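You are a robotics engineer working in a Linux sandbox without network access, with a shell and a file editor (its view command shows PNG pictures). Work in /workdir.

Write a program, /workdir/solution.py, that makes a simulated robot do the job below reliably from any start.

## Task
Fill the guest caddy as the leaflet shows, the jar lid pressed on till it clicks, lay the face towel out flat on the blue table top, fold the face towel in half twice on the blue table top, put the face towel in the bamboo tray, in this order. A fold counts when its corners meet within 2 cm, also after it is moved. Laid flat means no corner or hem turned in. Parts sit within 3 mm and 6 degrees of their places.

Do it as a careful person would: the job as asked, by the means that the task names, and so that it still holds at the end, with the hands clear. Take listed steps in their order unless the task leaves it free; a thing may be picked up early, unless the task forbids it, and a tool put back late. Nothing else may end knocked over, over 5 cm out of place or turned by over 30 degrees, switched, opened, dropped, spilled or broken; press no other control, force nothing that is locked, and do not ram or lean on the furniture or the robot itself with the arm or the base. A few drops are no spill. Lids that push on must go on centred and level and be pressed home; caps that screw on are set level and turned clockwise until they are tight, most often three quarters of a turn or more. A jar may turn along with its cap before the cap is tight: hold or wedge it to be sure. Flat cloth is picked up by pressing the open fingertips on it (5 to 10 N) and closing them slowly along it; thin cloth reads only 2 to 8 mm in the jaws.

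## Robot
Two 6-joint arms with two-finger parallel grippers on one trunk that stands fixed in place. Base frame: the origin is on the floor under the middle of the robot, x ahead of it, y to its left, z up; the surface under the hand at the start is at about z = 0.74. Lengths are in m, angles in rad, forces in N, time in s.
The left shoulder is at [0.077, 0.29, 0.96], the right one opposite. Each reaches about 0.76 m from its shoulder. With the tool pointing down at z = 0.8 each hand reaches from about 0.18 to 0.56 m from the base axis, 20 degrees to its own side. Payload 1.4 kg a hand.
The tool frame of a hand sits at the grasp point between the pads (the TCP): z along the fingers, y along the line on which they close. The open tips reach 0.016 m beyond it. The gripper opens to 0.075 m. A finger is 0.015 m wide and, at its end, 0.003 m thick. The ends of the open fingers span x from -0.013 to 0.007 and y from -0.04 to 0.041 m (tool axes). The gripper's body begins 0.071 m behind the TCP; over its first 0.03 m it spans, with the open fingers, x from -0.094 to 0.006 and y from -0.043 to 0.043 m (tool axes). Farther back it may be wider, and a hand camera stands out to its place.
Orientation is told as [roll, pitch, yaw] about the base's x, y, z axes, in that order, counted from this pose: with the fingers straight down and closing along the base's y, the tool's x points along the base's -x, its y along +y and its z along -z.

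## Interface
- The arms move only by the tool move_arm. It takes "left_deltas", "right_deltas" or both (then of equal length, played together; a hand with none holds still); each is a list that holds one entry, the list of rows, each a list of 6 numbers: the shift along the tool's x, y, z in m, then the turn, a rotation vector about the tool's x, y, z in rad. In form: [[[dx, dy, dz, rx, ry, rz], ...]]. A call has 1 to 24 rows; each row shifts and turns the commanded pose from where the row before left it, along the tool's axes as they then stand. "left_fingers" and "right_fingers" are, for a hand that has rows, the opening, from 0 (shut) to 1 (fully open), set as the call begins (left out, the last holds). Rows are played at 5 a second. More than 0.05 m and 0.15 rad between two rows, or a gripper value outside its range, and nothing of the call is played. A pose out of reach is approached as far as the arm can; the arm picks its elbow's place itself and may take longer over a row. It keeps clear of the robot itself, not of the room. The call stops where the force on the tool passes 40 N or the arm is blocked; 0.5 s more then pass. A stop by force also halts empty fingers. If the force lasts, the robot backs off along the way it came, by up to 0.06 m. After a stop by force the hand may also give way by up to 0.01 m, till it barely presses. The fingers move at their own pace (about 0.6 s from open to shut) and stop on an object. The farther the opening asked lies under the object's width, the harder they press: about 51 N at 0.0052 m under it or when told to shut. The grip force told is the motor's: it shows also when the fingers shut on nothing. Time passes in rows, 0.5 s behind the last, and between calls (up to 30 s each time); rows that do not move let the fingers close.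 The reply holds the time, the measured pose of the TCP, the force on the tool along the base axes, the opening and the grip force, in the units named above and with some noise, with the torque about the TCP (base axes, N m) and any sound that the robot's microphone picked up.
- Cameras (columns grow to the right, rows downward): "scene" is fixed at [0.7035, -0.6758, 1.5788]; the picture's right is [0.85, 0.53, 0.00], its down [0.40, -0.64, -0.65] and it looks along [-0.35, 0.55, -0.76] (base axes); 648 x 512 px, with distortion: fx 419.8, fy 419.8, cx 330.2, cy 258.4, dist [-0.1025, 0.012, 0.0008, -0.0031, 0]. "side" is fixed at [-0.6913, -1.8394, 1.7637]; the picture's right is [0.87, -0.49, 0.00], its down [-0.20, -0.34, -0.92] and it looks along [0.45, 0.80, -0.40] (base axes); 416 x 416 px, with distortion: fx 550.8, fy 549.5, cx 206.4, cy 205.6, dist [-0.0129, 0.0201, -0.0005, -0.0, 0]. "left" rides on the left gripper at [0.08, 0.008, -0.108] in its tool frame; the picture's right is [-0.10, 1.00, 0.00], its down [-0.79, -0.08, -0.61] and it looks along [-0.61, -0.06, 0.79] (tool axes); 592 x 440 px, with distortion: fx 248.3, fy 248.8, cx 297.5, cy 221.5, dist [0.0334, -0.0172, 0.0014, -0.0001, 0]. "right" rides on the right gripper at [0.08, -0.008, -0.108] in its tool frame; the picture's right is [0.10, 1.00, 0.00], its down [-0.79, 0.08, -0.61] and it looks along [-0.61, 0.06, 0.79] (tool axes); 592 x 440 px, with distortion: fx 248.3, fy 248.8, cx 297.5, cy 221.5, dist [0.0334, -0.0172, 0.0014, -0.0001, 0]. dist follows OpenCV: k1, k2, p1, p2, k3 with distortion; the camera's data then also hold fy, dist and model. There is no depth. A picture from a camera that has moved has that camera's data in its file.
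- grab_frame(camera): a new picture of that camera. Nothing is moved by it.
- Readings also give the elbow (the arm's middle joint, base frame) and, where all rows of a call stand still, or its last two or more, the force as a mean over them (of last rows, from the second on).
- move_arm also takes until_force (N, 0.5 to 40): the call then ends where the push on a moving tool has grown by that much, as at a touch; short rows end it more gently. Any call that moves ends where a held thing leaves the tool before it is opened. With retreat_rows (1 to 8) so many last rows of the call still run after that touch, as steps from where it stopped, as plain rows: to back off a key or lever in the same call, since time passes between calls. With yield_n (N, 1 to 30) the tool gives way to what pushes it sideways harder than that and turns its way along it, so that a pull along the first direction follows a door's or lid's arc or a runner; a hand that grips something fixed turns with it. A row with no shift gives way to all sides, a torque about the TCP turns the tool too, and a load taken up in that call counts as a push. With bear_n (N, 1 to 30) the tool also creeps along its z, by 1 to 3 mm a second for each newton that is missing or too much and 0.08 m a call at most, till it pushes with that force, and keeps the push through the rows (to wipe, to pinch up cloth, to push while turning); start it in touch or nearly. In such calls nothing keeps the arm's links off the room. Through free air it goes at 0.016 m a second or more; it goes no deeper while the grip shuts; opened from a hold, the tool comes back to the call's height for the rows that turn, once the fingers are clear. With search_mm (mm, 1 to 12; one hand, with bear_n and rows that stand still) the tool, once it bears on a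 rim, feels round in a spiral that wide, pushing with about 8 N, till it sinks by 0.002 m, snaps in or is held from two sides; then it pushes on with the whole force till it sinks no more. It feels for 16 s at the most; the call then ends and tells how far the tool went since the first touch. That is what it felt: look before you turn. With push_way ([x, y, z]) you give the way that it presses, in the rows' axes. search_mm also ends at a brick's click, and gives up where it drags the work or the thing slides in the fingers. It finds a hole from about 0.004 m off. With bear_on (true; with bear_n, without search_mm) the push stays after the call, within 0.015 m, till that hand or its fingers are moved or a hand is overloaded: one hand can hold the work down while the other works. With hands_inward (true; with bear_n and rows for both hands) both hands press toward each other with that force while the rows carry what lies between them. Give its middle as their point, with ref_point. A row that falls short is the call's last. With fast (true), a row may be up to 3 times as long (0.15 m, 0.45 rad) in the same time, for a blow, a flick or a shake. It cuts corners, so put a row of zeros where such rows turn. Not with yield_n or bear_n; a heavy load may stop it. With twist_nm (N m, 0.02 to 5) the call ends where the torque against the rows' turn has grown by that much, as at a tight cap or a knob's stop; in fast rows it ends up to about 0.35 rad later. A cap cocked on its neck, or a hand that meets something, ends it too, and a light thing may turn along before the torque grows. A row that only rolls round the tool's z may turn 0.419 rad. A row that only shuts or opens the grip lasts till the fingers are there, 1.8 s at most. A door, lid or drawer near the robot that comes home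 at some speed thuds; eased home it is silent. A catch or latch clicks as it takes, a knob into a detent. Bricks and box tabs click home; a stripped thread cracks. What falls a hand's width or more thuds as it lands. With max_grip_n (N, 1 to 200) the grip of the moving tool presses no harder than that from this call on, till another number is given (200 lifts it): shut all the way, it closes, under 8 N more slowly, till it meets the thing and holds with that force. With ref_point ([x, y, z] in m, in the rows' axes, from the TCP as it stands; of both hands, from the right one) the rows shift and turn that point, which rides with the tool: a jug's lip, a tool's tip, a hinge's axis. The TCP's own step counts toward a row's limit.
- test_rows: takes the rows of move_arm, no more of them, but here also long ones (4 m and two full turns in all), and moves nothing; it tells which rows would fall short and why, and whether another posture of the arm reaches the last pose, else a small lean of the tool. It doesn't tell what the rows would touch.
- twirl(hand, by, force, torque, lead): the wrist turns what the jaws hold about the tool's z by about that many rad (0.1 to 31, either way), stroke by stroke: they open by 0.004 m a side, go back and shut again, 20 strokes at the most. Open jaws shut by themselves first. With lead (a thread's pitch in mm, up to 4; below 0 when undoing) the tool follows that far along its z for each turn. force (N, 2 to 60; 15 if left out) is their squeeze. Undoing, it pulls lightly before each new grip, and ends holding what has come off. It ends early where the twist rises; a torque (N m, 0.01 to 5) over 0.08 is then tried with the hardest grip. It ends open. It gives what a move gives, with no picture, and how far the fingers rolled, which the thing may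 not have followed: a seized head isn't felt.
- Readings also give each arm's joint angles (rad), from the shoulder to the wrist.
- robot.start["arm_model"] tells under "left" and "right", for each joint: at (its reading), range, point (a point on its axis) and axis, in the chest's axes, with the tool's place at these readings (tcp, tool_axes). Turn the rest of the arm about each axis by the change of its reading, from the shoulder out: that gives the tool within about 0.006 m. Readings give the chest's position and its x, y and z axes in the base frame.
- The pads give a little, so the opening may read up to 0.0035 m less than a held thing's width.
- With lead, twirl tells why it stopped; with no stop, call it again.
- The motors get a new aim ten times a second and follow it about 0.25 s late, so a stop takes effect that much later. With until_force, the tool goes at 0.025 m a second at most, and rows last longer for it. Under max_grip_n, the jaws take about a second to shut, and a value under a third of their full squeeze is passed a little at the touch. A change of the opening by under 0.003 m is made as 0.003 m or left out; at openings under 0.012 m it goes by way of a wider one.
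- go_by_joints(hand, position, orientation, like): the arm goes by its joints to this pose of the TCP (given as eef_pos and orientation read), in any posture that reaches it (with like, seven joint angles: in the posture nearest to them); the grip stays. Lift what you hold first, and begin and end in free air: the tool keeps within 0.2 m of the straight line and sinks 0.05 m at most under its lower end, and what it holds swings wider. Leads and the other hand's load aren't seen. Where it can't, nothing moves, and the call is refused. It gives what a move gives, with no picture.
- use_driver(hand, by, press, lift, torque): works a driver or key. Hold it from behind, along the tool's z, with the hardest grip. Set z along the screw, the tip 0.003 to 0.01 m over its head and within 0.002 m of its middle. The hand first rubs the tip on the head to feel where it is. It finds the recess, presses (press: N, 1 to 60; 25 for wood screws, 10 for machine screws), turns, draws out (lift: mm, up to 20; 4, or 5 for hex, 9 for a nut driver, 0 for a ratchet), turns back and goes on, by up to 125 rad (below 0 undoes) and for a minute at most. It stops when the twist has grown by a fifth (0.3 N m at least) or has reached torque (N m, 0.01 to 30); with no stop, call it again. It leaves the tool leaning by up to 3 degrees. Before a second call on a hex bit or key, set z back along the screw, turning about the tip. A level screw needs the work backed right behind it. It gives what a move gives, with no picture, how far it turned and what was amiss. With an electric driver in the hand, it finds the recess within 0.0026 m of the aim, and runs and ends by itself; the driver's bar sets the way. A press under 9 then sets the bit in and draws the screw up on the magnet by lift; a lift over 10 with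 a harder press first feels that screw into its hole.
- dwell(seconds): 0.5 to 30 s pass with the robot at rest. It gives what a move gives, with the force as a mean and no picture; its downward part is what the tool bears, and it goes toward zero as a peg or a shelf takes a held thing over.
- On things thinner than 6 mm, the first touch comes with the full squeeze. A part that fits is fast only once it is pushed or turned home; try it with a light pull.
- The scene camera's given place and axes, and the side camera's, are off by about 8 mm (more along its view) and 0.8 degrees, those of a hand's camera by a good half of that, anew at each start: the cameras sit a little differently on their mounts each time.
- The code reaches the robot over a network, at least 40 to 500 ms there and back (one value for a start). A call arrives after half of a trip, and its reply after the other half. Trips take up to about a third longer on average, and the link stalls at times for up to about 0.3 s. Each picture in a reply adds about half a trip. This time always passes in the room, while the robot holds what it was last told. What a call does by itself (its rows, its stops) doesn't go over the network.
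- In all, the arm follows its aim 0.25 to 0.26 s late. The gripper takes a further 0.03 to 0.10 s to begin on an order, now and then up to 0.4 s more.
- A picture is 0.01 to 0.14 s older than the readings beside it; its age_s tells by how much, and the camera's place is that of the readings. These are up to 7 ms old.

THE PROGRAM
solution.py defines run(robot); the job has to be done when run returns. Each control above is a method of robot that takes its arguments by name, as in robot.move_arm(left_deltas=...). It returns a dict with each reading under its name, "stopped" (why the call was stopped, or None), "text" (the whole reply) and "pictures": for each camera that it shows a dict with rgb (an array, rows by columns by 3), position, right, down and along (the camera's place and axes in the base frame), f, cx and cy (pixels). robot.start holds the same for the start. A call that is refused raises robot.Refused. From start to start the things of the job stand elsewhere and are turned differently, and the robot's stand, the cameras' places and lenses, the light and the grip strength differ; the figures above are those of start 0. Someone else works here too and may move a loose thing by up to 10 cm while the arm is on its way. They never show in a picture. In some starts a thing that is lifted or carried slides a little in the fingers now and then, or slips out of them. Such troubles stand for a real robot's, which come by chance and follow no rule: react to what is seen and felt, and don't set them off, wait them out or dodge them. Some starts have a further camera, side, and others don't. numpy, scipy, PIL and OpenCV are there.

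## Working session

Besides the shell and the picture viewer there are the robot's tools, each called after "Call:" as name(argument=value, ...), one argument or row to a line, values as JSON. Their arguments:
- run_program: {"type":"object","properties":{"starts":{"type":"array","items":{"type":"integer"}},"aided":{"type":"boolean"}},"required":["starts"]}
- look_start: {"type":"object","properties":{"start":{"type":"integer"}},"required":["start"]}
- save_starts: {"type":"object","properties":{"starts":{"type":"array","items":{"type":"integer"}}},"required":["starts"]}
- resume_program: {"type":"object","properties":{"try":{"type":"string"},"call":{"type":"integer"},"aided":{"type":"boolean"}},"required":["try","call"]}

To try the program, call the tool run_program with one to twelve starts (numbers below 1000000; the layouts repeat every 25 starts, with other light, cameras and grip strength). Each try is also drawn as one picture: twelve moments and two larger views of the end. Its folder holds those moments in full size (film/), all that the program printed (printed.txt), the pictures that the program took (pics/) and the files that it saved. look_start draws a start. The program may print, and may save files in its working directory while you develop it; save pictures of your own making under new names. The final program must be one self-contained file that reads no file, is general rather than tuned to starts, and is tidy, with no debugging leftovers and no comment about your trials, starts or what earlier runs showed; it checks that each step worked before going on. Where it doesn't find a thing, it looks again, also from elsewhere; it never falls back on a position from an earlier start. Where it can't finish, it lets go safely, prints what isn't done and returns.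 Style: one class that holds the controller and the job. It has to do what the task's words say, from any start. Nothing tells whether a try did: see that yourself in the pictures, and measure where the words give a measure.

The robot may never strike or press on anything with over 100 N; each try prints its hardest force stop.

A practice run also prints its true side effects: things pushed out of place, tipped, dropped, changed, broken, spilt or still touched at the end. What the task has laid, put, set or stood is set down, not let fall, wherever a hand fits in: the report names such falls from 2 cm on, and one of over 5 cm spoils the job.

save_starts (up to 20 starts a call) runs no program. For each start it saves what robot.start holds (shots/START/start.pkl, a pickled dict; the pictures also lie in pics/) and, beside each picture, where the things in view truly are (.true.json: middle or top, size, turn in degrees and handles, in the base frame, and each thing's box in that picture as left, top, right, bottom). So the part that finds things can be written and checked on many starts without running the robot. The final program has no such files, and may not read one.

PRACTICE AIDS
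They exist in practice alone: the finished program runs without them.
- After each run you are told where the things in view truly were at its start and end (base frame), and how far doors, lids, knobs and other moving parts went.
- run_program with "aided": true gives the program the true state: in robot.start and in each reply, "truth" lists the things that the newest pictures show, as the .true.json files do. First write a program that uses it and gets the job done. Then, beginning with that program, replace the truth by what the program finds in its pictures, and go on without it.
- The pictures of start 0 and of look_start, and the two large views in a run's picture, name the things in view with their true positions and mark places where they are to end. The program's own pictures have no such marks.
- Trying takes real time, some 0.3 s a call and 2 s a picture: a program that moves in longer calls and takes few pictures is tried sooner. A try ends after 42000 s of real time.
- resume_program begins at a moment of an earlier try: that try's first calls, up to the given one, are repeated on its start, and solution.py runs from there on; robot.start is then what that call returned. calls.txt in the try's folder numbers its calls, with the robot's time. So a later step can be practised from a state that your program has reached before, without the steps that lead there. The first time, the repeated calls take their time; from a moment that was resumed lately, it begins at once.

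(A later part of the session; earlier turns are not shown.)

```bash
cd /workdir/dev; python - <<'EOF'
from ed import edit
edit('src/65_parts.py',
('''        thing, solids, turns = found[looks]''', '''    def insert(self, name):''',
'''        thing, solids, options = found[looks], self.solids("soap"), []
        for way, turn, pitch in product(np.outer([1, -1], thing.axes[:, 1]), (0.0, np.pi), PITCHES):
            p, axes = tip_at(thing.p + (SHAPES[looks].size[2] - 0.011) * UP,
                             tool_axes(yaw_of(thing.axes) + turn, pitch))
            edge = thing.p + SHAPES[looks].size[1] * way
            leans = [rot(angle * np.cross(UP, way)) for angle in (0.0, 0.35, 0.7)]
            poses = [(edge + lean @ (p - edge) + 0.002 * UP, lean @ axes) for lean in leans]
            room = min(self.room(hand, pose, 0.045, 0.04, solids) for pose in poses)
            options.append((min(room, 0.02) - 0.01 * abs(pitch), room, way, poses))
        _, room, way, poses = max(options, key=lambda option: option[0])
        if room < 0.003:
            raise Trouble("no room to lay the soap flat")
        self.travel({hand: raised(poses[0], 0.04)}, 0.045)
        del self.things["soap"]
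        self.go(hand, poses[0], step=0.01, rest=1)
        self.grip({hand: 0.0}, max_grip_n=HOLDS["soap"].force)
        self.go(hand, *poses[1:])
        self.grip({hand: 0.036})
        p, axes = poses[-1]
        self.go(hand, (p - 0.015 * axes[:, 2], axes), (p - 0.015 * axes[:, 2] + 0.03 * UP, axes), step=0.006)
        return True

'''))
EOF
python rs2.py 081_start822 52 x36r.py "DO='''log(J.lay_soap_flat())'''"; grep -c "np.cross(UP, way)" ../solution.py
```

```text
1
```

Call:
resume_program(
  try="081_start822",
  call=52,
  aided=true,
)

```text
start 822: the program ran to its end; ended at 98 s after 8 calls; force stops 0; side effects: none; picture: runs/087_start822/film.png
truly, at the start (base frame, m): tooth mug middle [0.509, 0.397, 0.782], turned -149.0 degrees; balm jar middle [0.465, 0.228, 0.767], turned -82.0 degrees; soap dish middle [0.382, 0.166, 0.753], turned -118.0 degrees; lotion bottle middle [0.409, -0.054, 0.784], turned -62.0 degrees; guest soap middle [0.451, 0.303, 0.751], turned -56.0 degrees; jar lid middle [0.359, 0.295, 0.747], turned 161.0 degrees; face towel middle [0.512, -0.163, 0.761], its own corners [[0.564, -0.047, 0.743], [0.557, -0.204, 0.743], [0.56, -0.257, 0.744], [0.383, -0.108, 0.749]], 33% lying open; blue table top top [0.68, -0.12, 0.74], turned -90.0 degrees; bamboo tray top [0.505, -0.47, 0.745], turned -90.0 degrees
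truly, at the end (base frame, m): tooth mug middle [0.509, 0.397, 0.782], turned -149.0 degrees; balm jar middle [0.466, 0.227, 0.767], turned -82.0 degrees; soap dish middle [0.581, 0.16, 0.761], turned -90.0 degrees; lotion bottle middle [0.409, -0.054, 0.784], turned -62.0 degrees; guest soap middle [0.434, 0.312, 0.751], turned 98.0 degrees; jar lid middle [0.359, 0.295, 0.747], turned 161.0 degrees; face towel middle [0.512, -0.163, 0.761], its own corners [[0.564, -0.047, 0.743], [0.557, -0.204, 0.743], [0.56, -0.257, 0.744], [0.383, -0.108, 0.749]], 33% lying open; blue table top top [0.68, -0.12, 0.74], turned -90.0 degrees; bamboo tray top [0.505, -0.47, 0.745], turned -90.0 degrees; guest caddy middle [0.58, 0.19, 0.751], turned -90.0 degrees; bamboo tray middle [0.505, -0.47, 0.751], turned -90.0 degrees; leaflet middle [0.79, 0.092, 0.873], turned -93.0 degrees
```

```bash
cd /workdir/dev; cat g11.py | head -70; python g11.py f2 081 080 079 | cut -c1-190
```

```text
# gates against the truth: g11.py STEP RUNS
import re,glob,ast,sys,numpy as np
rows=[]
for d in sorted(sum((glob.glob('/workdir/runs/%s_start*'%r) for r in sys.argv[2:]),[])):
    step=''; r=None
    for l in open(d+'/log.txt'):
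        if m:=re.match(r'\[(\d+) \d+\] (\w+)\.end .*near (\[.*?\]) wide (\d+)',l): step=m[2]; w=int(m[4]) if step!='f1' else max(ast.literal_eval(m[3])); r=None
        if (m:=re.match(r'\[(\d+) \d+\] see_towel neat (\[.*?\]) .*sides (\[.*?\]) missing (\[.*?\]) misfit (\d+) rag (\[.*?\])',l)) and step==sys.argv[1] and r is None:
            r=dict(id=d.split('/')[-1].replace('start','')+':'+m[1],w=w,t=' '.join(m[i].replace(' ','').ljust(n) for i,n in ((3,18),(4,14),(5,3),(6,11),(2,6))),g=''); rows.append(r)
        if (m:=re.search(r'\] GAP \w* ?(\[.*?\])',l)) and r: r['g']=m[1]
for r in sorted(rows,key=lambda r:r['w']):
    if r['w']<29: print(r['id'].ljust(12),r['w'],r['t'],r['g'])
080_790:157  14 [145,137,151,156]  [8,2,1,8]      5   [8,4,12]    [2,3]  [-7, 10]
081_823:707  15 [143,151,150,145]  [4,1,2,4]      2   [5,5,8]     [2,3]  [0, 0]
079_556:462  16 [143,140,153,157]  [8,4,1,6]      7   [7,6,11]    [2,3]  
079_690:516  16 [150,144,149,159]  [9,2,6,3]      7   [6,7,8]     [2,3]  
080_715:467  16 [147,149,156,153]  [4,2,3,4]      3   [5,6,8]     [2,3]  [-7, 13]
079_556:143  17 [145,156,160,155]  [5,7,6,6]      6   [17,13,10]  [2,3]  
081_803:803  17 [144,149,148,149]  [4,2,3,6]      4   [5,6,11]    [2,3]  [0, 0]
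081_807:665  17 [147,150,159,150]  [5,3,1,6]      4   [8,5,10]    [2,3]  [0, 0]
081_812:438  17 [148,151,153,150]  [7,4,2,4]      5   [7,5,8]     [2,3]  [0, 0]
081_820:323  17 [145,147,156,147]  [3,5,3,7]      5   [9,6,11]    [2,3]  [0, 0]
079_701:113  18 [147,155,156,145]  [6,6,4,5]      5   [10,10,10]  [2,3]  
080_706:111  18 [142,152,153,153]  [5,2,4,9]      6   [5,9,15]    [2,3]  [-14, 13]
080_756:356  18 [141,148,154,155]  [4,1,1,6]      4   [4,5,10]    [2,3]  [-13, 13]
080_765:408  18 [146,145,158,157]  [9,3,3,3]      6   [10,8,6]    [2,3]  [-7, 17]
080_776:220  18 [151,144,149,145]  [8,3,5,4]      5   [6,10,8]    [2,3]  [-6, 17]
080_776:368  18 [144,145,166,156]  [7,12,10,9]    12  [38,18,11]  [2]    [-1, 21]
080_781:259  18 [144,153,152,154]  [5,3,1,7]      5   [5,6,11]    [2,3]  [-8, 13]
080_740:290  19 [148,146,149,155]  [8,2,1,4]      5   [6,7,7]     [2,3]  [-9, 14]
080_765:85   19 [152,150,167,158]  [9,9,7,7]      7   [15,15,14]  [2,3]  [-8, 20]
081_805:738  19 [139,148,156,149]  [1,2,4,4]      4   [9,13,9]    [2,3]  [0, 0]
081_820:591  19 [142,146,157,149]  [3,0,3,7]      5   [5,8,11]    [2,3]  [0, 0]
081_823:530  19 [145,146,154,149]  [4,0,3,8]      5   [4,7,12]    [2,3]  [0, 0]
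079_606:300  20 [130,148,171,153]  [7,0,9,10]     8   [4,23,13]   [3]    
080_706:291  20 [142,155,158,159]  [5,12,10,10]   11  [30,18,15]  [2]    [-8, 18]
081_814:365  20 [145,142,153,151]  [6,2,2,7]      5   [8,7,14]    [2,3]  [0, 0]
081_817:790  20 [148,144,152,148]  [8,10,6,2]     7   [17,19,6]   [3]    
080_726:107  21 [150,134,162,153]  [8,13,2,8]     11  [24,4,16]   [2]    [-5, 23]
080_726:325  21 [144,146,146,156]  [7,14,7,7]     11  [28,23,12]  []     [-4, 17]
080_790:353  21 [146,147,152,148]  [5,1,1,8]      5   [5,4,12]    [2,3]  [-13, 15]
079_615:209  23 [139,145,153,160]  [11,2,6,8]     8   [10,12,12]  [2,3]  
081_824:489  23 [149,148,151,150]  [4,2,1,7]      5   [6,5,13]    [2,3]  [0, 0]
080_706:456  24 [142,157,164,153]  [5,9,10,9]     10  [21,19,12]  [2]    [-9, 23]
080_751:108  24 [143,146,160,148]  [6,2,2,5]      5   [5,11,9]    [2,3]  [-4, 25]
081_817:225  24 [142,135,152,151]  [6,8,0,4]      8   [14,5,8]    [2,3]  [0, 0]
081_817:536  24 [148,153,158,146]  [4,6,3,9]      6   [11,5,14]   [2,3]  [0, 0]
079_701:393  25 [149,146,156,147]  [9,1,7,3]      7   [5,15,7]    [2,3]  
080_756:117  25 [148,122,156,158]  [11,0,4,12]    8   [16,9,19]   []     
081_803:458  25 [146,151,152,149]  [5,2,5,7]      5   [4,17,9]    [3]    
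079_690:90   26 [137,144,156,161]  [10,0,8,7]     7   [6,22,11]   [3]    
080_751:318  26 [144,142,164,149]  [4,0,2,4]      3   [4,7,8]     [2,3]  [-4, 19]
081_803:573  26 [153,147,153,150]  [6,3,3,4]      4   [6,8,11]    [2,3]  [0, 0]
079_615:440  28 [142,146,161,161]  [9,0,2,8]      7   [4,10,14]   [2,3]  
079_681:371  28 [144,149,153,151]  [7,0,2,7]      5   [6,8,11]    [2,3]  
080_726:567  28 [130,144,172,149]  [7,2,14,9]     11  [4,19,15]   []     [2, 35]
080_801:483  28 [144,145,166,152]  [3,5,2,8]      5   [9,7,14]    [2,3]  [-1, 28]
```

```bash
cd /workdir/dev; cat g4.py; python g4.py 081 | cut -c1-200 | head -70
```

```text
# cycles: variants and offsets (f ahead, o inward) after f1, f2 and in the tray
import re,glob,ast,sys,numpy as np
N=np.linalg.norm; ROWS=[]
def I(v): return np.round(v).astype(int).tolist()
for d in sorted(sum((glob.glob('/workdir/runs/%s_start*'%r) for r in sys.argv[1:]),[])):
    s=d.split('start')[-1]; c=None; r=None
    for l in open(d+'/log.txt'):
        m=re.match(r'\[(\d+) \d+\] (\S+) (\[\[.*?\]\]) open (\S+) .*wide (\d+) \[(.*?)\] (.*)',l)
        if 'VARIANT slant' in l or ('STEP f1' in l and (r is None or 'o' in r)):
            r=dict(s=s,call=l[1:l.index(' ')],slant=l.split()[-1] if 'VARIANT' in l else '-'); ROWS.append(r)
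        if 'STEP f1' in l:
            k=np.argsort(np.arctan2(*(c-c.mean(0))[:,1::-1].T)); o=np.roll(k,-np.argmin(c[k,:2]@[1,-1])); c0=c[o,:2]; r['o']=o[[1,2,3,0]]
            u0=c0[0]-c0[1]+c0[3]-c0[2]; u0/=N(u0); r['skew']=((c0[2]+c0[3]-c0[0]-c0[1])/2)@u0
        if r is None: 
            if m: c=np.array(ast.literal_eval(m[3]),float)
            continue
        for v in ('short','roll'):
            if 'VARIANT '+v in l: r[v]=l.split()[-1]
        if '] GAP' in l: w=l.split(); r['g'+w[3]]=int(w[-3])
        if not m: continue
        c=np.array(ast.literal_eval(m[3]),float)
        if 'o' not in r: continue
        E=c[r['o']]
        if m[2]=='f1.p1':
            r['j1']=m[6].replace(' ',''); tips=np.array(ast.literal_eval(m[7]))[:,:2]; a0=np.array([u0[1],-u0[0]])
            if len(tips)==2: r['off']=I([(tips[0]-(c0[0]+c0[3])/2)@a0,(tips[1]-(c0[1]+c0[2])/2)@a0])
        if m[2]=='f1.end' and 'j1' in r:
            u=(E[2]+E[3]-E[0]-E[1])[:2]; u/=N(u); A=np.array([[u[1],-u[0]],u]); r['R']=I((E[1]-E[0])[:2]@A.T); r['L']=I((E[2]-E[3])[:2]@A.T)
        if m[2]=='f2.s1': r['j2']=m[6].split()[-1]
        if m[2]=='tray.s1': r['j4']=m[6].split()[-1]
        if m[2]=='f2.end': r['f2']=(int(m[5]),I(((E[1:]-E[0])[:,:2]@A.T).T),I(E[:,2]-740))
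        if m[2]=='tray.end': r['tr']=(int(m[5]),I(((E[1:]-E[0])[:,:2]@np.array([[0,-1],[1,0]]).T).T),I(E[:,2]-745))
if __name__=='__main__':
  for r in sorted(ROWS,key=lambda r:r['slant']):
    g=lambda k:str(r.get(k,'')).replace(' ','')
    print('%s@%-3s %s sk%3d off%-7s j%-7s R%-9s L%-9s'%(r['s'],r['call'],r['slant'],r.get('skew',0),g('off'),g('j1'),g('R'),g('L')),*(['|',g('short')[3:],'j'+g('j2'),g('f2'),'g'+g('gtable')] if 'f2' in r else []),*(['|',g('roll'),'j'+g('j4'),g('tr'),'g'+g('gtray')] if 'tr' in r else []))
803@409 - sk -3 off[4,2]   j3.8,3.8 R[8,-1]    L[24,19]   |  j8.7 (25,[[10,6,6],[3,0,25]],[3,5,24,38]) g
803@529 - sk -5 off[-4,-3] j2.9,4.1 R[7,2]     L[8,3]     |  j4.1 (26,[[7,7,0],[1,13,26]],[3,10,16,24]) g26
803@711 - sk  2 off        j        R          L         
803@760 - sk -3 off[-3,0]  j3.8,3.8 R[9,-3]    L[7,-2]    |  j3.5 (17,[[9,9,1],[-3,-1,12]],[3,8,24,23]) g16 |  j9.9 (16,[[9,16,13],[-4,-4,10]],[3,7,22,24]) g16
805@281 - sk  0 off[3,2]   j3.5,3.9 R[4,14]    L[-17,15] 
805@692 - sk -4 off[-4,0]  j3.5,3.9 R[8,2]     L[6,-2]    |  j8.2 (19,[[7,-2,-10],[2,-15,1]],[3,8,27,25]) g20
807@219 - sk  0 off[-1,-2] j3.7,4.4 R[7,6]     L[3,4]     |  j7.8 (39,[[6,8,5],[5,4,39]],[3,4,27,22]) g
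807@620 - sk  4 off[5,-1]  j4.8,4.4 R[8,4]     L[-9,3]    |  j8.5 (17,[[7,6,5],[3,-5,12]],[3,8,31,25]) g19 |  j9.2 (17,[[7,11,14],[-1,-10,7]],[3,7,19,19]) g
812@396 - sk  1 off[1,0]   j3.9,3.9 R[3,1]     L[6,-1]    |  j3.9 (17,[[2,5,0],[0,0,16]],[3,9,17,23]) g16 |  j8.3 (18,[[6,14,15],[-9,-11,6]],[3,5,9,24]) g
812@681 - sk  3 off[4,-2]  j4.1,3.9 R[8,13]    L[-11,17] 
812@856 - sk  0 off[5,0]   j3.7,3.7 R[7,1]     L[2,0]     |  j4.2 (30,[[8,13,12],[1,11,28]],[3,8,15,21]) g29
814@184 - sk  7 off[0,0]   j3.9,3.9 R[9,7]     L[11,6]    |  j13.2 (30,[[9,0,-2],[7,-1,29]],[5,5,24,31]) g29
814@322 - sk  0 off[2,-3]  j3.6,3.9 R[9,4]     L[5,6]     |  j4.2 (20,[[9,6,6],[4,-2,18]],[3,4,16,21]) g20 |  j10.4 (23,[[7,2,7],[0,-6,16]],[3,7,12,22]) g26
814@473 - sk -2 off[-2,-1] j3.9,3.9 R[12,2]    L[5,1]     |  j4.5 (38,[[12,14,7],[5,-10,27]],[3,8,21,23]) g
817@182 - sk  0 off[-2,1]  j3.4,3.8 R[11,5]    L[6,3]     |  j6.5 (24,[[11,6,2],[5,-6,17]],[3,3,24,30]) g22
817@495 - sk -4 off[2,2]   j4.0,4.0 R[6,-6]    L[-1,-6]   |  j3.6 (24,[[6,10,-2],[-6,-13,7]],[3,9,13,33]) g22
817@742 - sk-11 off[2,1]   j4.0,3.6 R[10,-1]   L[1,3]     |  j4.0 (20,[[11,10,14],[-1,-5,14]],[3,9,14,27]) g
819@188 - sk  5 off[3,0]   j4.1,4.4 R[6,9]     L[5,6]     |  j4.4 (37,[[6,5,5],[8,-10,27]],[3,5,22,21]) g
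819@483 - sk 10 off        j        R          L         
819@531 - sk -1 off        j        R          L         
819@628 - sk -5 off[0,-2]  j4.4,4.1 R[15,2]    L[4,5]     |  j7.8 (42,[[15,16,10],[3,4,41]],[3,8,22,23]) g
820@282 - sk -2 off[-3,-4] j3.9,3.2 R[8,-3]    L[6,1]     |  j4.1 (17,[[8,5,-4],[-3,-7,8]],[3,9,20,22]) g15 |  j8.7 (20,[[7,9,11],[-8,-18,-4]],[3,9,18,22]) g
820@549 - sk -5 off[1,-4]  j4.6,4.4 R[11,0]    L[3,0]     |  j7.8 (19,[[11,3,1],[1,-10,9]],[3,8,14,20]) g19 |  j9.9 (19,[[17,13,18],[-4,-14,-1]],[3,3,6,20]) g15
823@203 - sk  2 off[-1,-1] j3.5,3.9 R[10,9]    L[-3,9]   
823@361 - sk 11 off[-4,1]  j4.4,3.9 R[11,6]    L[5,5]     |  j4.4 (38,[[11,11,4],[6,-13,24]],[3,9,20,22]) g
823@488 - sk -2 off[-4,-2] j4.4,4.6 R[8,-1]    L[12,-3]   |  j8.5 (19,[[8,3,-6],[-1,-9,8]],[3,8,17,21]) g21
823@665 - sk  0 off[0,-3]  j3.9,3.9 R[8,1]     L[0,0]     |  j7.8 (15,[[7,7,6],[1,-5,10]],[3,9,19,22]) g16 |  j9.2 (15,[[6,7,12],[-4,-10,4]],[3,8,13,19]) g16
824@298 - sk  4 off[2,3]   j3.8,2.9 R[2,6]     L[8,7]     |  j4.1 (31,[[3,-1,-11],[8,-8,21]],[3,9,23,25]) g
824@448 - sk  1 off[1,0]   j3.8,3.8 R[6,-7]    L[8,-5]    |  j3.6 (23,[[7,5,-3],[-7,1,14]],[3,9,22,23]) g22
824@632 - sk -9 off        j        R          L         
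824@674 - sk  2 off[5,2]   j3.4,4.1 R[-11,-12] L[6,-10]  
```

```bash
cd /workdir/dev; grep -l "VARIANT slant" ../runs/*/log.txt | cut -d/ -f3 | cut -c1-3 | sort -u | tr '\n' ' '; cat > g14.py <<'EOF'
import sys,numpy as np
from g4 import ROWS
R=[r for r in ROWS if 'L' in r]
print(len(R))
for s in sorted(set(r['slant'] for r in R)):
    q=[r for r in R if r['slant']==s]; a=np.array([r['R']+r['L'] for r in q])
    print('slant',s,len(q),'median R',np.median(a[:,:2],0),'L',np.median(a[:,2:],0),'f2 ok',sum(r['f2'][0]<=20 for r in q if 'f2' in r),'/',sum('f2' in r for r in q))
for lo,hi in ((-30,-5),(-5,-2),(-2,1),(1,3),(3,5),(5,8),(8,30)):
    q=[r for r in R if lo<=r['L'][1]<hi]; w=sorted(r['f2'][0] for r in q if 'f2' in r)
    print(lo,hi,len(q),sum(x<=20 for x in w),'/',len(w),w)
EOF
python g14.py 075 076 077 078 079 080 081
```

```text
056 075 079 080 136
slant - 50 median R [8. 2.] L [5. 3.] f2 ok 14 / 42
slant 0.05 10 median R [ 5.  -4.5] L [ 7.5 -5. ] f2 ok 4 / 9
slant 0.1 11 median R [ 6. -3.] L [ 7. -5.] f2 ok 2 / 10
slant 0.2 19 median R [5. 0.] L [ 4. -2.] f2 ok 6 / 16
slant 0.3 9 median R [ 9. -4.] L [ 0. -7.] f2 ok 3 / 8
slant 0.4 8 median R [ 1.5 -5.5] L [ 3. -8.] f2 ok 1 / 6
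slant wipe0 11 median R [ 6. -2.] L [ 6. -1.] f2 ok 1 / 11
slant wipe1 18 median R [ 6.5 -1. ] L [ 5. -1.] f2 ok 4 / 15
-30 -5 29 7 / 21 [16, 16, 18, 18, 19, 20, 20, 21, 21, 23, 24, 25, 25, 26, 27, 28, 29, 30, 30, 31, 32]
-5 -2 25 6 / 25 [14, 16, 16, 17, 18, 19, 21, 23, 23, 25, 25, 27, 27, 28, 29, 31, 35, 35, 37, 38, 40, 49, 59, 199, 202]
-2 1 27 12 / 27 [15, 16, 16, 17, 17, 18, 18, 18, 19, 19, 20, 20, 22, 24, 24, 27, 27, 28, 28, 30, 30, 30, 31, 37, 41, 201, 281]
1 3 11 5 / 10 [15, 17, 18, 20, 20, 24, 26, 35, 38, 38]
3 5 15 4 / 15 [17, 18, 19, 20, 22, 24, 26, 26, 26, 27, 30, 37, 39, 65, 235]
5 8 14 1 / 14 [20, 21, 21, 23, 24, 26, 27, 30, 31, 34, 35, 37, 38, 42]
8 30 15 0 / 5 [25, 28, 37, 53, 262]
```

```bash
cd /workdir/dev; grep -n "slant" x3*.py x2*.py src_075/70* src_079/70* src_080/70* | cut -c1-220 | head -20; for r in 075 079 080; do python g14.py $r | grep slant; done
```

```text
x32.py:25:    WIPE[0] = pick(0, 1, 1); log('VARIANT slant', 'wipe%d' % WIPE[0]); return _f1(J, *a)
x33.py:15:    ASKEW = pick(*ASKEWS); log('VARIANT slant', ASKEW); return _f1(J, *a)
x25.py:1:# whole jobs and towel cycles with randomised slants and scoops
x25.py:10:def new_slant():
x25.py:12:    SLANT, OFF_MIDDLE['right'] = pick((0.055, 0.002), (0.11, 0.002), (0.055, 0.002), (0.11, 0.002), (0.0, 0.0105)); log('VARIANT slant', SLANT, OFF_MIDDLE['right'])
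x25.py:15:    r = _f1(J, *a); new_slant(); return r
x25.py:28:    n = start_number(robot); LIMIT[0] = 100; RNG[0] = np.random.default_rng(n); new_slant()
x27.py:14:    SLANT = pick(*SLANTS); log('VARIANT slant', SLANT); return _f1(J, *a)
src_075/70_towel.py:233:            # Cloth that hangs from one corner is drawn on the slant, which squares one of its hems.
src_079/70_towel.py:243:            # Cloth that hangs from one corner is drawn on the slant, which squares one of its hems.
src_080/70_towel.py:249:            # Cloth that hangs from one corner is drawn on the slant, which squares one of its hems.
slant 0.2 7 median R [-1. -1.] L [-1. -2.] f2 ok 1 / 6
slant 0.3 9 median R [ 9. -4.] L [ 0. -7.] f2 ok 3 / 8
slant 0.4 8 median R [ 1.5 -5.5] L [ 3. -8.] f2 ok 1 / 6
slant wipe0 11 median R [ 6. -2.] L [ 6. -1.] f2 ok 1 / 11
slant wipe1 18 median R [ 6.5 -1. ] L [ 5. -1.] f2 ok 4 / 15
slant 0.05 10 median R [ 5.  -4.5] L [ 7.5 -5. ] f2 ok 4 / 9
slant 0.1 11 median R [ 6. -3.] L [ 7. -5.] f2 ok 2 / 10
slant 0.2 12 median R [6.5 1. ] L [ 5.5 -2. ] f2 ok 5 / 10
```

```bash
cd /workdir/dev; sed -n 1,30p x33.py | cut -c1-200; grep -n "ASKEW" src_079/*.py src_080/*.py | cut -c1-200; diff <(sed -n '/def fold_once/,/def fold_again/p' src_079/70_towel.py) <(sed -n '/def fold_once/,/def fold_again/p' ../src/70_towel.py);  diff <(sed -n '/def fold_once/,/def fold_again/p' src_080/70_towel.py) <(sed -n '/def fold_once/,/def fold_again/p' ../src/70_towel.py)
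```

```text
# towel cycles with variants; the gates are only logged, and the truth decides what goes on
T_END = 950
RNG = [None]
def pick(*v): return v[RNG[0].integers(len(v))]
def true_w(J):
    c = tw(J); return 1.0 if c is None else norm(c[:, None, :2] - c[:, :2]).max()
_see2 = GuestCaddyJob.see_towel
def see_towel(J, *a):
    if _T[0] > T_END + 130 * (STEP[0] in ('f1', 'f2', 'tray')): raise SystemError('limit')
    return _see2(J, *a)
_f1, _f2, _pit, _gap, _scoop = (getattr(GuestCaddyJob, n) for n in ('fold_once', 'fold_again', 'put_in_tray', 'layer_gap', 'scoop'))
S2 = dict(S0=(SCOOPS[2], 0.017), S4=(((.066, .18, .024, .006), (.045, .31, .038, .007), (.026, .52, .049, .0065), (0, .52, .056, .008)), 0.032))
def fold_once(J, *a):
    global ASKEW
    ASKEW = pick(*ASKEWS); log('VARIANT slant', ASKEW); return _f1(J, *a)
def fold_again(J, *a):
    global SHORT, ALONG
    name, ALONG = pick(*SECONDS); SCOOPS[2], SHORT = S2[name]
    log('VARIANT short', '...%s/%d' % (name, ALONG * 1000)); return _f2(J, *a)
def put_in_tray(J, *a):
    global PUT_ROLL
    PUT_ROLL = pick(*ROLLS); log('VARIANT roll', PUT_ROLL); return _pit(J, *a)
def scoop(J, corner, inward, *a):
    r = _scoop(J, corner, inward, *a); log('BITE', im([r[1] @ inward, r[1] @ turned_left(inward)]), 'pitch', r[0][1]); return r
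def layer_gap(J, q, lie):
    g = _gap(J, q, lie); w = true_w(J); log('GAP', 'tray' if lie is STORED else 'table', im(g), im(norm(g)), 'true', im(w))
    return np.array([0.0 if w < .03 else 1.0, 0.0])
_nc = neat_corners
def neat_corners(cloth, lie, slack=0.0):
    return _nc(cloth, lie, slack + ({id(FLAT): 0.001}.get(id(lie), 0.005) if inspect.stack()[1].function == 'do_towel' else 0.0))
src_080/35_cloth.py:14:ASKEW = 0.1
src_080/70_towel.py:434:        tips = tips.mean(0) + (tips - tips.mean(0)) @ yawed(skew + ASKEW)[:2, :2].T
10c10,12
<         span = norm(self.tip("left") - self.tip("right"))
---
>         tips = np.array([self.tip(hand)[:2] for hand in HANDS])
>         span, skew = norm(tips[0] - tips[1]), unit(flat[2] + flat[3] - flat[0] - flat[1]) @ across
>         tips = tips.mean(0) + (tips - tips.mean(0)) @ yawed(skew)[:2, :2].T
22,23c24,25
<         lines = swung([self.tip(hand) for hand in HANDS],
<                       [line[0] for line in along((0.235, 0.0)).values()], (0.0, 0.0, 0.3, 0.65, 1.0))
---
>         lines = swung(tips, [line[0] for line in along((0.235, 0.0)).values()],
>                       (0.0, 0.0, 0.3, 0.65, 1.0))
12c12
<         tips = tips.mean(0) + (tips - tips.mean(0)) @ yawed(skew + ASKEW)[:2, :2].T
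---
>         tips = tips.mean(0) + (tips - tips.mean(0)) @ yawed(skew)[:2, :2].T
```

```bash
cd /workdir/dev; python - <<'EOF'
from ed import edit
edit('src/35_cloth.py',('STORED = Lie((0.148, 0.154), 0.02, 0.0105,','STORED = Lie((0.148, 0.154), 0.02, 0.014,'))
edit('src/70_towel.py',('[0.018, 0.032])','[0.012, 0.029])'))
EOF
cat > lint.py <<'EOF'
import ast,re,glob,collections
src=''.join(open(f).read() for f in sorted(glob.glob('/workdir/src/*.py'))); t=ast.parse(src)
use=collections.Counter()
for n in ast.walk(t):
    if isinstance(n,ast.Name) and isinstance(n.ctx,ast.Load): use[n.id]+=1
    if isinstance(n,ast.Attribute) and isinstance(n.ctx,ast.Load): use[n.attr]+=1
for n in ast.walk(t):
    if isinstance(n,(ast.FunctionDef,ast.ClassDef)) and not use[n.name]: print('unused def',n.name)
    if isinstance(n,ast.Attribute) and isinstance(n.ctx,ast.Store) and not use[n.attr]: print('unused attr',n.attr,n.lineno)
    if isinstance(n,(ast.Import,ast.ImportFrom)):
        for a in n.names:
            if not use[(a.asname or a.name).split('.')[0]]: print('unused import',a.name)
    if isinstance(n,ast.Call) and getattr(n.func,'id','')=='Record':
        for k in n.keywords:
            if k.arg and not any(isinstance(m,ast.Attribute) and m.attr==k.arg for m in ast.walk(t)): print('unused field',k.arg,n.lineno)
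    if isinstance(n,ast.FunctionDef):
        loads={m.id for m in ast.walk(n) if isinstance(m,ast.Name) and isinstance(m.ctx,ast.Load)}
        for m in ast.walk(n):
            if isinstance(m,ast.Name) and isinstance(m.ctx,ast.Store) and m.id not in loads and m.id!='_': print('unused local',n.name,m.id)
        for a in n.args.args:
            if a.arg not in loads and a.arg!='self': print('unused arg',n.name,a.arg)
for n in t.body:
    if isinstance(n,ast.Assign):
        for m in ast.walk(n.targets[0]):
            if isinstance(m,ast.Name) and not use[m.id]: print('unused const',m.id)
for f in sorted(glob.glob('/workdir/src/*.py')):
    for i,l in enumerate(open(f)):
        if len(l.rstrip('\n'))>104: print(f[13:],i+1,len(l)-1,l.strip()[:150])
EOF
python lint.py; grep -n "bear_n\|\.force(" ../src/*.py
```

```text
unused arg edges_at span
unused def __init__
unused arg fold_again square
unused arg put_in_tray square
unused field put 2294
57_plan.py 111 107 spots = np.array([at(shoulder + far * yawed(facing + swing)[:, 0], z) for far, swing, z in product(
57_plan.py 119 107 shown = (x < 1.1) & (np.abs(y) < 0.82) & ((y < -0.15) | (x > np.minimum(0.55 + 0.75 * y, 0.8)))
60_find.py 69 106 if (thing and thing.score > 0.4 and all(norm(thing.p - other.p) > 0.01 for other in found)
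60_find.py 112 105 starts = [(thing.p, thing.axes), (thing.p + length * thing.axes[:, 2], thing.axes * [-1, 1, -1])]
65_parts.py 46 105 best = max(best, (min(room, self.room("left", pose, opening, rise, solids)) - bias, yaw))
65_parts.py 126 107 held = axes.T @ yawed(wrap(yaw_of(axes) - plan.grip.turn - yaw_of(thing.axes), np.pi)) @ thing.axes
65_parts.py 149 108 ([rocks, 0.1, 0.02, 0.006, 0.0007, 0.006], (0.0, 0.007, -0.007, 0.014))))
65_parts.py 174 108 self.go("left", raised(pose, rise - 0.02), self.lifted("left", pose, pose[0][2] + rise), step=0.015)
65_parts.py 192 106 place = posed(name, (*place.p[:2], self.bearing("left", place.p) + way), TABLE, np.pi / 2)
65_parts.py 254 109 self.go(hand, (p - 0.015 * axes[:, 2], axes), (p - 0.015 * axes[:, 2] + 0.03 * UP, axes), step=0.006)
70_towel.py 18 107 elif len(views) < 2 and all(neat_corners(cloth, lie) is None for lie in (FLAT, HALF, QUARTER)):
70_towel.py 149 105 spot.attitude = (self.spot(hand, spot.corners, spot.tip, *spot.choices) or spot).attitude
70_towel.py 247 105 hanging = [hand for hand in HANDS if self.holds_cloth(hand) and self.tip(hand)[2] > TABLE + 0.04]
70_towel.py 251 105 way, most = (ahead, 0.24) if len(hanging) > 1 else (1.13 * corner.inward - 0.2 * ahead, 0.34)
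70_towel.py 377 109 self.put_cloth_down(square + [inset - INSET, 0.0], HANDS[::1 if end in (None, hand) else -1])
70_towel.py 560 109 and (not lie.gap or lie.gap[0] < self.layer_gap(corners, lie) < lie.gap[1] + slack)):
70_towel.py 572 109 self.shake_out(cloth, square, cloth.middle + [-0.1 if 2 in lie.free else 0.1, 0.1], DEEP)
../src/55_move.py:26:                if stop or "bear_n" in options:
../src/55_move.py:89:        if not stop and not press and "bear_n" not in options:
```

```bash
cd /workdir/dev; grep -n "\.force(" harness.py spy.py xw.py x34.py x36r.py | cut -c1-160; grep -n "opening=" ../src/*.py | grep "self.go" ; cat x34.py | cut -c1-220; sed -n 1,200p xw.py | cut -c1-200
```

```text
spy.py:47:spy('go', lambda J, r, h, *p, **k: f"press {k['press']} err {mm(J.pose(h)[0] - p[-1][0])} F {J.force(h)} " + ''.join(in_seat(J, n) for n in J.held) if
# the whole job with its own gates, logged against the truth
T_END = 1600
_see2, _gap, _scoop = (getattr(GuestCaddyJob, n) for n in ('see_towel', 'layer_gap', 'scoop'))
def true_w(J):
    c = tw(J); return 1.0 if c is None else norm(c[:, None, :2] - c[:, :2]).max()
def see_towel(J, *a):
    if _T[0] > T_END + 130 * (STEP[0] in ('f1', 'f2', 'tray')): raise SystemError('limit')
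    if STEP[0] == '': log('PARTS', [n + in_seat(J, n)[1:] for n in SEATS])
    return _see2(J, *a)
def scoop(J, corner, inward, *a):
    r = _scoop(J, corner, inward, *a); log('BITE', im([r[1] @ inward, r[1] @ turned_left(inward)]), 'pitch', r[0][1]); return r
def layer_gap(J, q, lie):
    g = _gap(J, q, lie); log('GAP', 'tray' if lie is STORED else 'table', [0, 0], im(g), 'true', im(true_w(J))); return g
for _n in ('see_towel', 'layer_gap', 'scoop'): setattr(GuestCaddyJob, _n, globals()[_n])
def main(robot):
    LIMIT[0] = 1000; J = GuestCaddyJob(robot)
    J.do_job(); rel(J, 'END'); log('PARTS', [n + in_seat(J, n)[1:] for n in SEATS])
run = tapped(main)

import os, re, functools, zlib
def im(v): return (np.asarray(v) * 1000).round().astype(int).tolist()
def jaws(J): return mm([J.reading[h + '_opening'] for h in HANDS])
def tw(J):
    J.robot.grab_frame(camera='scene'); t = J.robot.thing('face towel')
    return None if t is None else np.array(t['own_corners'])
def rel(J, tag):
    c = tw(J)
    if c is None: return log(tag, 'no truth')
    d = norm(c[:, None, :2] - c[:, :2])
    log(tag, im(c), 'open', J.robot.thing('face towel')['lies_open'], 'near', im(np.sort(d, 1)[:, 1]), 'wide', im(d.max()), jaws(J), [im(J.tip(h)) for h in HANDS if J.tip(h)[2] < .795])
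    return c
STEP = ['', 0]
def stage(name, tag):
    f = getattr(GuestCaddyJob, name)
    def g(J, *a, **k):
        STEP[:] = tag, 0
        if tag == 'lay': log('LAY', {h: (im(o.take.tip[:2]), o.take.attitude.round(2).tolist(), o.put.attitude[:2].round(2).tolist()) for h, o in a[0].items()})
        else: log('STEP', tag, a[2:] if tag == 'tug' else '')
        try: return f(J, *a, **k)
        except Trouble as e: log('TROUBLE', tag, e); raise
        finally: rel(J, tag + '.end')
    setattr(GuestCaddyJob, name, g)
for n, t in dict(lay='lay', tug='tug', fold_once='f1', fold_again='f2', put_in_tray='tray', put_cloth_down='down').items(): stage(n, t)
def after(name, tags):
    f = getattr(GuestCaddyJob, name)
    def g(J, *a, **k):
        r = f(J, *a, **k); STEP[1] += 1
        if STEP[0] in tags and inspect.stack()[1].function != 'let_slip': rel(J, '%s.%s%d' % (STEP[0], name[0], STEP[1]))
        return r
    setattr(GuestCaddyJob, name, g)
after('pinch', ('lay', 'f1', 'tug')); after('scoop', ('f2', 'even', 'tray')); after('carry', ('f2', 'even', 'tray'))
def _seen(J, cl, *a):
    q = quadrangle(cl); rel(J, 'look')
    return f"neat {[n for n, lie in enumerate((FLAT, HALF, QUARTER, STORED)) if neat_corners(cl, lie) is not None]} seen {cl.seen.mean():.2f} area {cl.area:.4f} " + (f"{im(q.corners)} sides {im(q.side
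spy('see_towel', _seen)
def _logged(f):
    def g(v, c, *a, **k):
        r = f(v, c, *a, **k); log('near', v.hand, im(r), im(r - c.xy)); return r
    return g
near_corner = _logged(near_corner); square_corner = _logged(square_corner)
LIMIT = [14]
_see = GuestCaddyJob.see_towel
def see_towel(J, *a):
    LIMIT[0] -= 1
    if LIMIT[0] < 0: raise SystemError('limit')
    return _see(J, *a)
GuestCaddyJob.see_towel = see_towel
def start_number(robot):
    m = re.search(r'start(\d+)', os.getcwd()); log('cwd', os.getcwd())
    return int(m.group(1)) if m else zlib.crc32(repr(robot.start['left_joint angles']).encode() + repr(robot.start['right_eef_pos']).encode())
def vary(name, **k):
    log('VARIANT', name, k); setattr(GuestCaddyJob, name, functools.partialmethod(getattr(GuestCaddyJob, name), **k))
def towel_job(robot):
    J = GuestCaddyJob(robot)
    J.find(['caddy', 'tray'], HANDS)
    for n in SEATS:
        t = true_of(J, n)
        if t: J.things[n] = Record(p=t[0], axes=yawed(t[1]))
    return J
```

```bash
cd /workdir/dev; cp -r ../src src_087; sed -i 's/F {J.force(h)} //' spy.py; python - <<'EOF'
from ed import edit
edit('src/55_move.py',
('''    def force(self, hand):''','''    def route(self''',''),
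('''if stop or "bear_n" in options:''','if stop:'),
(''' and not press and "bear_n" not in options:''',' and not press:'),
('''    def go(self, hand, *poses, opening=None, **options):
        fingers = None if opening is None else {hand: opening}
        return self.move({hand: poses}, fingers=fingers, **options)
''','''    def go(self, hand, *poses, **options):
        return self.move({hand: poses}, **options)
'''))
edit('src/57_plan.py',
('''        spots = np.array([at(shoulder''','''        for yaw, pitch in product(np.arange(-1.6''',
'''        spots = np.array([at(shoulder + far * yawed(facing + swing)[:, 0], z)
                          for far in np.arange(0.2, 0.56, 0.04) for swing in (-0.6, -0.3, 0.0, 0.3, 0.6)
                          for z in (0.92, 0.96, 1.0, 1.04, 1.08)])
'''),
('''            shown = (x < 1.1) & (np.abs(y) < 0.82) & ((y < -0.15) | (x > np.minimum(0.55 + 0.75 * y, 0.8)))
''','''            beside_hand = (y < -0.15) | (x > np.minimum(0.55 + 0.75 * y, 0.8))
            shown = (x < 1.1) & (np.abs(y) < 0.82) & beside_hand
'''))
edit('src/60_find.py',
('''                if (thing and thing.score > 0.4 and all(norm(thing.p - other.p) > 0.01 for other in found)
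''','''                if (thing and thing.score > 0.4
                        and all(norm(thing.p - other.p) > 0.01 for other in found)
'''),
('''        starts = [(thing.p, thing.axes), (thing.p + length * thing.axes[:, 2], thing.axes * [-1, 1, -1])]
''','''        starts = [(thing.p, thing.axes),
                  (thing.p + length * thing.axes[:, 2], thing.axes * [-1, 1, -1])]
'''))
edit('src/65_parts.py',
('''                best = max(best, (min(room, self.room("left", pose, opening, rise, solids)) - bias, yaw))
''','''                room = min(room, self.room("left", pose, opening, rise, solids))
                best = max(best, (room - bias, yaw))
'''),
('''        held = axes.T @ yawed(wrap(yaw_of(axes) - plan.grip.turn - yaw_of(thing.axes), np.pi)) @ thing.axes
''','''        turn = wrap(yaw_of(axes) - plan.grip.turn - yaw_of(thing.axes), np.pi)
        held = axes.T @ yawed(turn) @ thing.axes
'''),
('''            for spread, shifts in (([rocks, 0.015, 0.02, 0.002, 0.0007, 0.003], (0.0, 0.004, -0.004)),
                                   ([rocks, 0.1, 0.02, 0.006, 0.0007, 0.006], (0.0, 0.007, -0.007, 0.014))))
''','''            for spread, shifts in (
                ([rocks, 0.015, 0.02, 0.002, 0.0007, 0.003], (0.0, 0.004, -0.004)),
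                ([rocks, 0.1, 0.02, 0.006, 0.0007, 0.006], (0.0, 0.007, -0.007, 0.014))))
'''),
('''        self.go("left", raised(pose, rise - 0.02), self.lifted("left", pose, pose[0][2] + rise), step=0.015)
''','''        clear = self.lifted("left", pose, pose[0][2] + rise)
        self.go("left", raised(pose, rise - 0.02), clear, step=0.015)
'''),
('''                place = posed(name, (*place.p[:2], self.bearing("left", place.p) + way), TABLE, np.pi / 2)
''','''                yaw = self.bearing("left", place.p) + way
                place = posed(name, (*place.p[:2], yaw), TABLE, np.pi / 2)
'''),
('''        p, axes = poses[-1]
        self.go(hand, (p - 0.015 * axes[:, 2], axes), (p - 0.015 * axes[:, 2] + 0.03 * UP, axes), step=0.006)
''','''        p, axes = poses[-1]
        drawn_back = p - 0.015 * axes[:, 2], axes
        self.go(hand, drawn_back, raised(drawn_back, 0.03), step=0.006)
'''),
('room, way, poses))','room, poses))'),('_, room, way, poses = max','_, room, poses = max'),
)
edit('src/70_towel.py',
('''            elif len(views) < 2 and all(neat_corners(cloth, lie) is None for lie in (FLAT, HALF, QUARTER)):
''','''            elif len(views) < 2 and all(neat_corners(cloth, lie) is None for lie in LIES[:3]):
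'''),
('''                spot.attitude = (self.spot(hand, spot.corners, spot.tip, *spot.choices) or spot).attitude
''','''                anew = self.spot(hand, spot.corners, spot.tip, *spot.choices)
                spot.attitude = (anew or spot).attitude
'''),
('''        hanging = [hand for hand in HANDS if self.holds_cloth(hand) and self.tip(hand)[2] > TABLE + 0.04]
''','''        hanging = [hand for hand in filter(self.holds_cloth, HANDS) if self.tip(hand)[2] > TABLE + 0.04]
'''),
('''            way, most = (ahead, 0.24) if len(hanging) > 1 else (1.13 * corner.inward - 0.2 * ahead, 0.34)
''','''            slant = 1.13 * corner.inward - 0.2 * ahead
            way, most = (ahead, 0.24) if len(hanging) > 1 else (slant, 0.34)
'''),
('''                self.put_cloth_down(square + [inset - INSET, 0.0], HANDS[::1 if end in (None, hand) else -1])
''','''                ends = HANDS if end in (None, hand) else HANDS[::-1]
                self.put_cloth_down(square + [inset - INSET, 0.0], ends)
'''),
('''    def do_towel(self):''',None,
'''    def lies_well(self, cloth, corners, lie, slack):
        """Whether the towel is neat and in its place, and where folded twice, its corners meet."""
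        return corners is not None and self.in_place(cloth, lie, slack) and (
            not lie.gap or lie.gap[0] < self.layer_gap(corners, lie) < lie.gap[1] + slack)

    def do_towel(self):
        """Looks after each step whether the towel lies as it should.  A step that has left it as it
        was is tried again; where it has come to lie otherwise, all begins anew."""
        square = self.towel_place()
        points, done, tries, mishaps = square + [0.04, 0.0], 0, 0, 0
        for look in range(LOOKS):
            lie, slack = LIES[done], 0.0002 * max(look - 0.65 * LOOKS, 0)
            try:
                cloth = self.see_towel(points, lie.level)
                points, corners = cloth.points[::20], neat_corners(cloth, lie, slack)
                tries += 1
                if tries < 5 and self.lies_well(cloth, corners, lie, slack):
                    print(f"The towel is {lie.words}.")
                    if lie is STORED:
                        return
                    self.tried = []
                    points = (self.fold_once(corners, square) if lie is FLAT else
                              self.fold_again(corners) if lie is HALF else self.put_in_tray(corners))
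                    done, tries, mishaps = done + 1, 0, 0
                    continue
                points = square = self.towel_place()
                done, tries = 0, 0
                if lie is FLAT:
                    self.spread_out(cloth, square)
                else:   # by the corner at which its layers are free
                    print(f"The towel is not neatly {lie.words}, so it is spread out again.")
                    avoided = cloth.middle + [-0.1 if 2 in lie.free else 0.1, 0.1]
                    self.shake_out(cloth, square, avoided, DEEP)
                mishaps = 0
            except Trouble as trouble:
                print("Towel:", trouble)
                self.put_cloth_down(square)
                mishaps += 1
                if mishaps > MISHAPS:
                    break
        raise Trouble("the towel is not folded and in the tray")
'''),
('def fold_again(self, half, square)','def fold_again(self, half)'),
('def put_in_tray(self, quarter, square)','def put_in_tray(self, quarter)'))
edit('src/35_cloth.py',
('''LOOKS = 150             # how often the towel is looked at before the job is given up
''','''LOOKS = 150             # how often the towel is looked at before the job is given up
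MISHAPS = 15            # how many steps in a row may fail before that
'''),
('''Lie = namedtuple(''','''PLAN = np''','''Lie = namedtuple("Lie", "words sides short long stray free gap level")
LIES = FLAT, HALF, QUARTER, STORED = (
    Lie("laid flat", (TOWEL, TOWEL), 0.015, 0.03, 0.0095, {}, None, CLOTH),
    Lie("folded once", (TOWEL, 0.147), 0.013, 0.012, 0.014, {2: 0.016, 3: 0.016}, None, CLOTH + 0.003),
    Lie("folded twice", (0.152, 0.148), 0.02, 0.0095, 0.014, {2: 0.015}, (0.009, 0.0197), CLOTH + 0.008),
    Lie("in the tray", (0.148, 0.154), 0.02, 0.014, 0.014, {1: 0.018}, (0.009, 0.0192), CLOTH + 0.012))
'''))
EOF
python lint.py; grep -n "self.go(.*opening\|go(.*fingers" ../src/*.py; cat t_dry.py | head -40 | cut -c1-200
```

```text
unused arg edges_at span
unused def __init__
unused field put 2304
35_cloth.py 40 105 Lie("folded twice", (0.152, 0.148), 0.02, 0.0095, 0.014, {2: 0.015}, (0.009, 0.0197), CLOTH + 0.008),
from t_flip import *
import traceback
def dry(J):
    "perfect kinematic tracking; notes leans and gaps"
    J.reading=dict(J.reading); J.notes=[]; J.gap=1; J.rows_n=0
    def play(aims,fingers=None,**o):
        for i in range(len(next(iter(aims.values())))):
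            for h,a in aims.items(): J.aims[h]=np.array(a[i])
            J.gap=min(J.gap,arms_gap(J.arms,J.aims,.03)); J.rows_n+=1
        for h in aims:
            q=J.aims[h]; p,ax=forward(J.arms[h],q)[:2]
            J.reading[h+'_eef_pos']=p; J.reading[h+'_orientation']=Rotation.from_matrix(ax@DOWN).as_euler('xyz')
            full=np.array(J.reading[h+'_joint angles'],float); full[J.arms[h].used]=q; J.reading[h+'_joint angles']=full
        for h,w in (fingers or {}).items(): J.reading[h+'_opening']=max(w,.004)
    J.play=play; J.holds_cloth=lambda *a:True; J.look=lambda h:Record(landmarks=['tray','caddy']); J.give=lambda h,q,f:np.zeros(6)
    al=J.aloft
    def aloft(h,tips,atts):
        r=al(h,tips,atts); lean=max(norm(rotvec(a@tool_axes(*t).T)) for (p,a),t in zip(r,atts))
        bad=sum(not J.reaches(h,p,opening=.01) for p in r)
        if lean>.05 or bad: J.notes.append('%s%d:%.1f%s'%(h[0],J.step,lean,'!%d'%bad if bad else ''))
        J.step+=1; return r
    J.aloft=aloft
    lp=J.let_slip
    def ls(o,*a): J.notes.append("[%s]"%" ".join("%.2f"%J.attitude(h)[2] for h in o)); return lp(o,*a)
    J.let_slip=ls
    sp=J.spot
    def spot(h,*a,**k):
        r=sp(h,*a,**k); J.notes.append('%s p%s'%(h[0],r and r.attitude[1])); return r
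    J.spot=spot
import lib
LAG[:]=0
square_corner=lambda v,c,z=0:c.xy
GuestCaddyJob.scoop.__globals__['square_corner']=square_corner
GuestCaddyJob.scoop.__globals__['top_corner']=lambda v,c,z:c.xy
if __name__=='__main__':
  for s in [int(a) for a in sys.argv[1:]] or [1,2,3,5,7,12,14,17,18,19,21,22]:
    J=full_job(s); dry(J); sq=J.towel_place(); pts=sq; print(s,'front %.3f'%J.table_front,'near',sq[0],sq[1])
    gap=lambda q,s:(J.layer_gap(q,QUARTER),q)[1]
    for f in (J.fold_once,J.fold_again,J.put_in_tray,lambda q,s:(J.layer_gap(q,STORED),q)[1]):
        J.notes=[];J.step=0;J.gap=1;J.rows_n=0;t0=time.time()
```

```bash
cd /workdir/dev; python - <<'EOF'
from ed import edit
edit('src/35_cloth.py',('''0.014, {2: 0.015}, (0.009, 0.0197), CLOTH + 0.008),''','''0.014, {2: 0.015}, (0.009, 0.0197),
        CLOTH + 0.008),'''),('''0.014, {1: 0.018}, (0.009, 0.0192), CLOTH + 0.012))''','''0.014, {1: 0.018}, (0.009, 0.0192),
        CLOTH + 0.012))'''))
edit('dev/t_dry.py',('for f in (J.fold_once,J.fold_again,J.put_in_tray,','for f in (J.fold_once,lambda q,s:J.fold_again(q),lambda q,s:J.put_in_tray(q),'))
EOF
cd /workdir; grep -hE "^[A-Za-z_.<>]*(Error|Exception|Refused|StopIteration)" runs/0[6-8]*/log.txt runs/0[6-8]*/printed.txt 2>/dev/null | cut -c1-120 | sort | uniq -c | sort -rn | head; grep -h "TROUBLE\|Towel:\|Caddy:" runs/08[01]*/log.txt runs/08[01]*/printed.txt runs/079*/printed.txt | sed 's/^\[[0-9 ]*\] //; s/[0-9.-]\+/N/g' | cut -c1-110 | sort | uniq -c | sort -rn | head -30; cd dev; ./build.sh; timeout 300 python t_dry.py 3 19 | cut -c1-170
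```

```text
     98 SystemError: limit
      4 AttributeError: 'NoneType' object has no attribute 'items'
      2 AttributeError: 'NoneType' object has no attribute 'attitude'
     11 Towel: the towel is not where it was seen
      9 TROUBLE lay the towel is not where it was seen
      9 TROUBLE in approach the soap is not as it seemed
      9 Caddy: the soap is not as it seemed
      5 Towel: missed the towel
      4 Towel: stopped in row N (left hand): the held thing left the tool; the commanded pose is now the measured one
      4 TROUBLE fN missed the towel
      3 Towel: left hand out of reach, approached as far as the arm can
      3 TROUBLE lay stopped in row N (left hand): the held thing left the tool; the commanded pose is now the measured
      2 Towel: the towel is too close to the tray's rim
      2 TROUBLE in pick the soap is not between the fingers
      2 Caddy: the soap is not between the fingers
      1 Towel: the left hand cannot reach [N N N]
      1 Towel: stopped in row N (right hand): the held thing left the tool; the commanded pose is now the measured one
      1 Towel: right hand out of reach, approached as far as the arm can
      1 Towel: missed a layer of the towel
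      1 Towel: a layer of the towel has slipped out
      1 TROUBLE tug the towel is too close to the tray's rim
      1 TROUBLE tug the right hand cannot reach [ N N  N]
      1 TROUBLE tug the left hand cannot reach [N N N]
      1 TROUBLE tray a layer of the towel has slipped out
      1 TROUBLE lay stopped in row N (right hand): the held thing left the tool; the commanded pose is now the measure
      1 TROUBLE lay missed the towel
      1 TROUBLE lay left hand out of reach, approached as far as the arm can
      1 TROUBLE in travel the right hand cannot reach [ N N  N]
      1 TROUBLE in travel the left hand cannot reach [N N N]
      1 TROUBLE in travel stopped in row N (left hand): the held thing left the tool; the commanded pose is now the me
      1 TROUBLE in travel right hand out of reach, approached as far as the arm can
      1 TROUBLE in move the right hand cannot reach [ N N  N]
      1 Caddy: stopped in row N (left hand): the held thing left the tool; the commanded pose is now the measured one
2605 solution.py
3 front 0.155 near [0.3  0.09] [ 0.27 -0.2 ]
    fold_once l p0.3 r p0.3 l p0.3 r p0.3 r3:0.3 [0.70 -0.70] l8:0.1 gap 0.062 rows 95 cpu 2.2
    <lambda> r p0.45 r p0.45 [0.85] gap 0.171 rows 78 cpu 1.4
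    <lambda> r p0.45 r p0.45 [0.30] r4:0.3 gap 0.387 rows 104 cpu 1.8
    <lambda> r p0.0 r p0.0 gap 0.505 rows 11 cpu 0.3
19 front 0.305 near [ 0.34 -0.05] [ 0.34 -0.34]
    fold_once l p0.6 r p0.3 l p0.6 r p0.3 l2:0.2 [0.70 -0.70] r9:0.1 gap 0.089 rows 85 cpu 1.9
    <lambda> r p0.0 r p0.0 [0.75] r3:0.2 gap 0.358 rows 74 cpu 1.3
    <lambda> r p0.15 r p0.15 r2:0.2 [0.30] gap 0.493 rows 104 cpu 1.9
    <lambda> r p0.15 r p0.15 gap 0.505 rows 11 cpu 0.4
```

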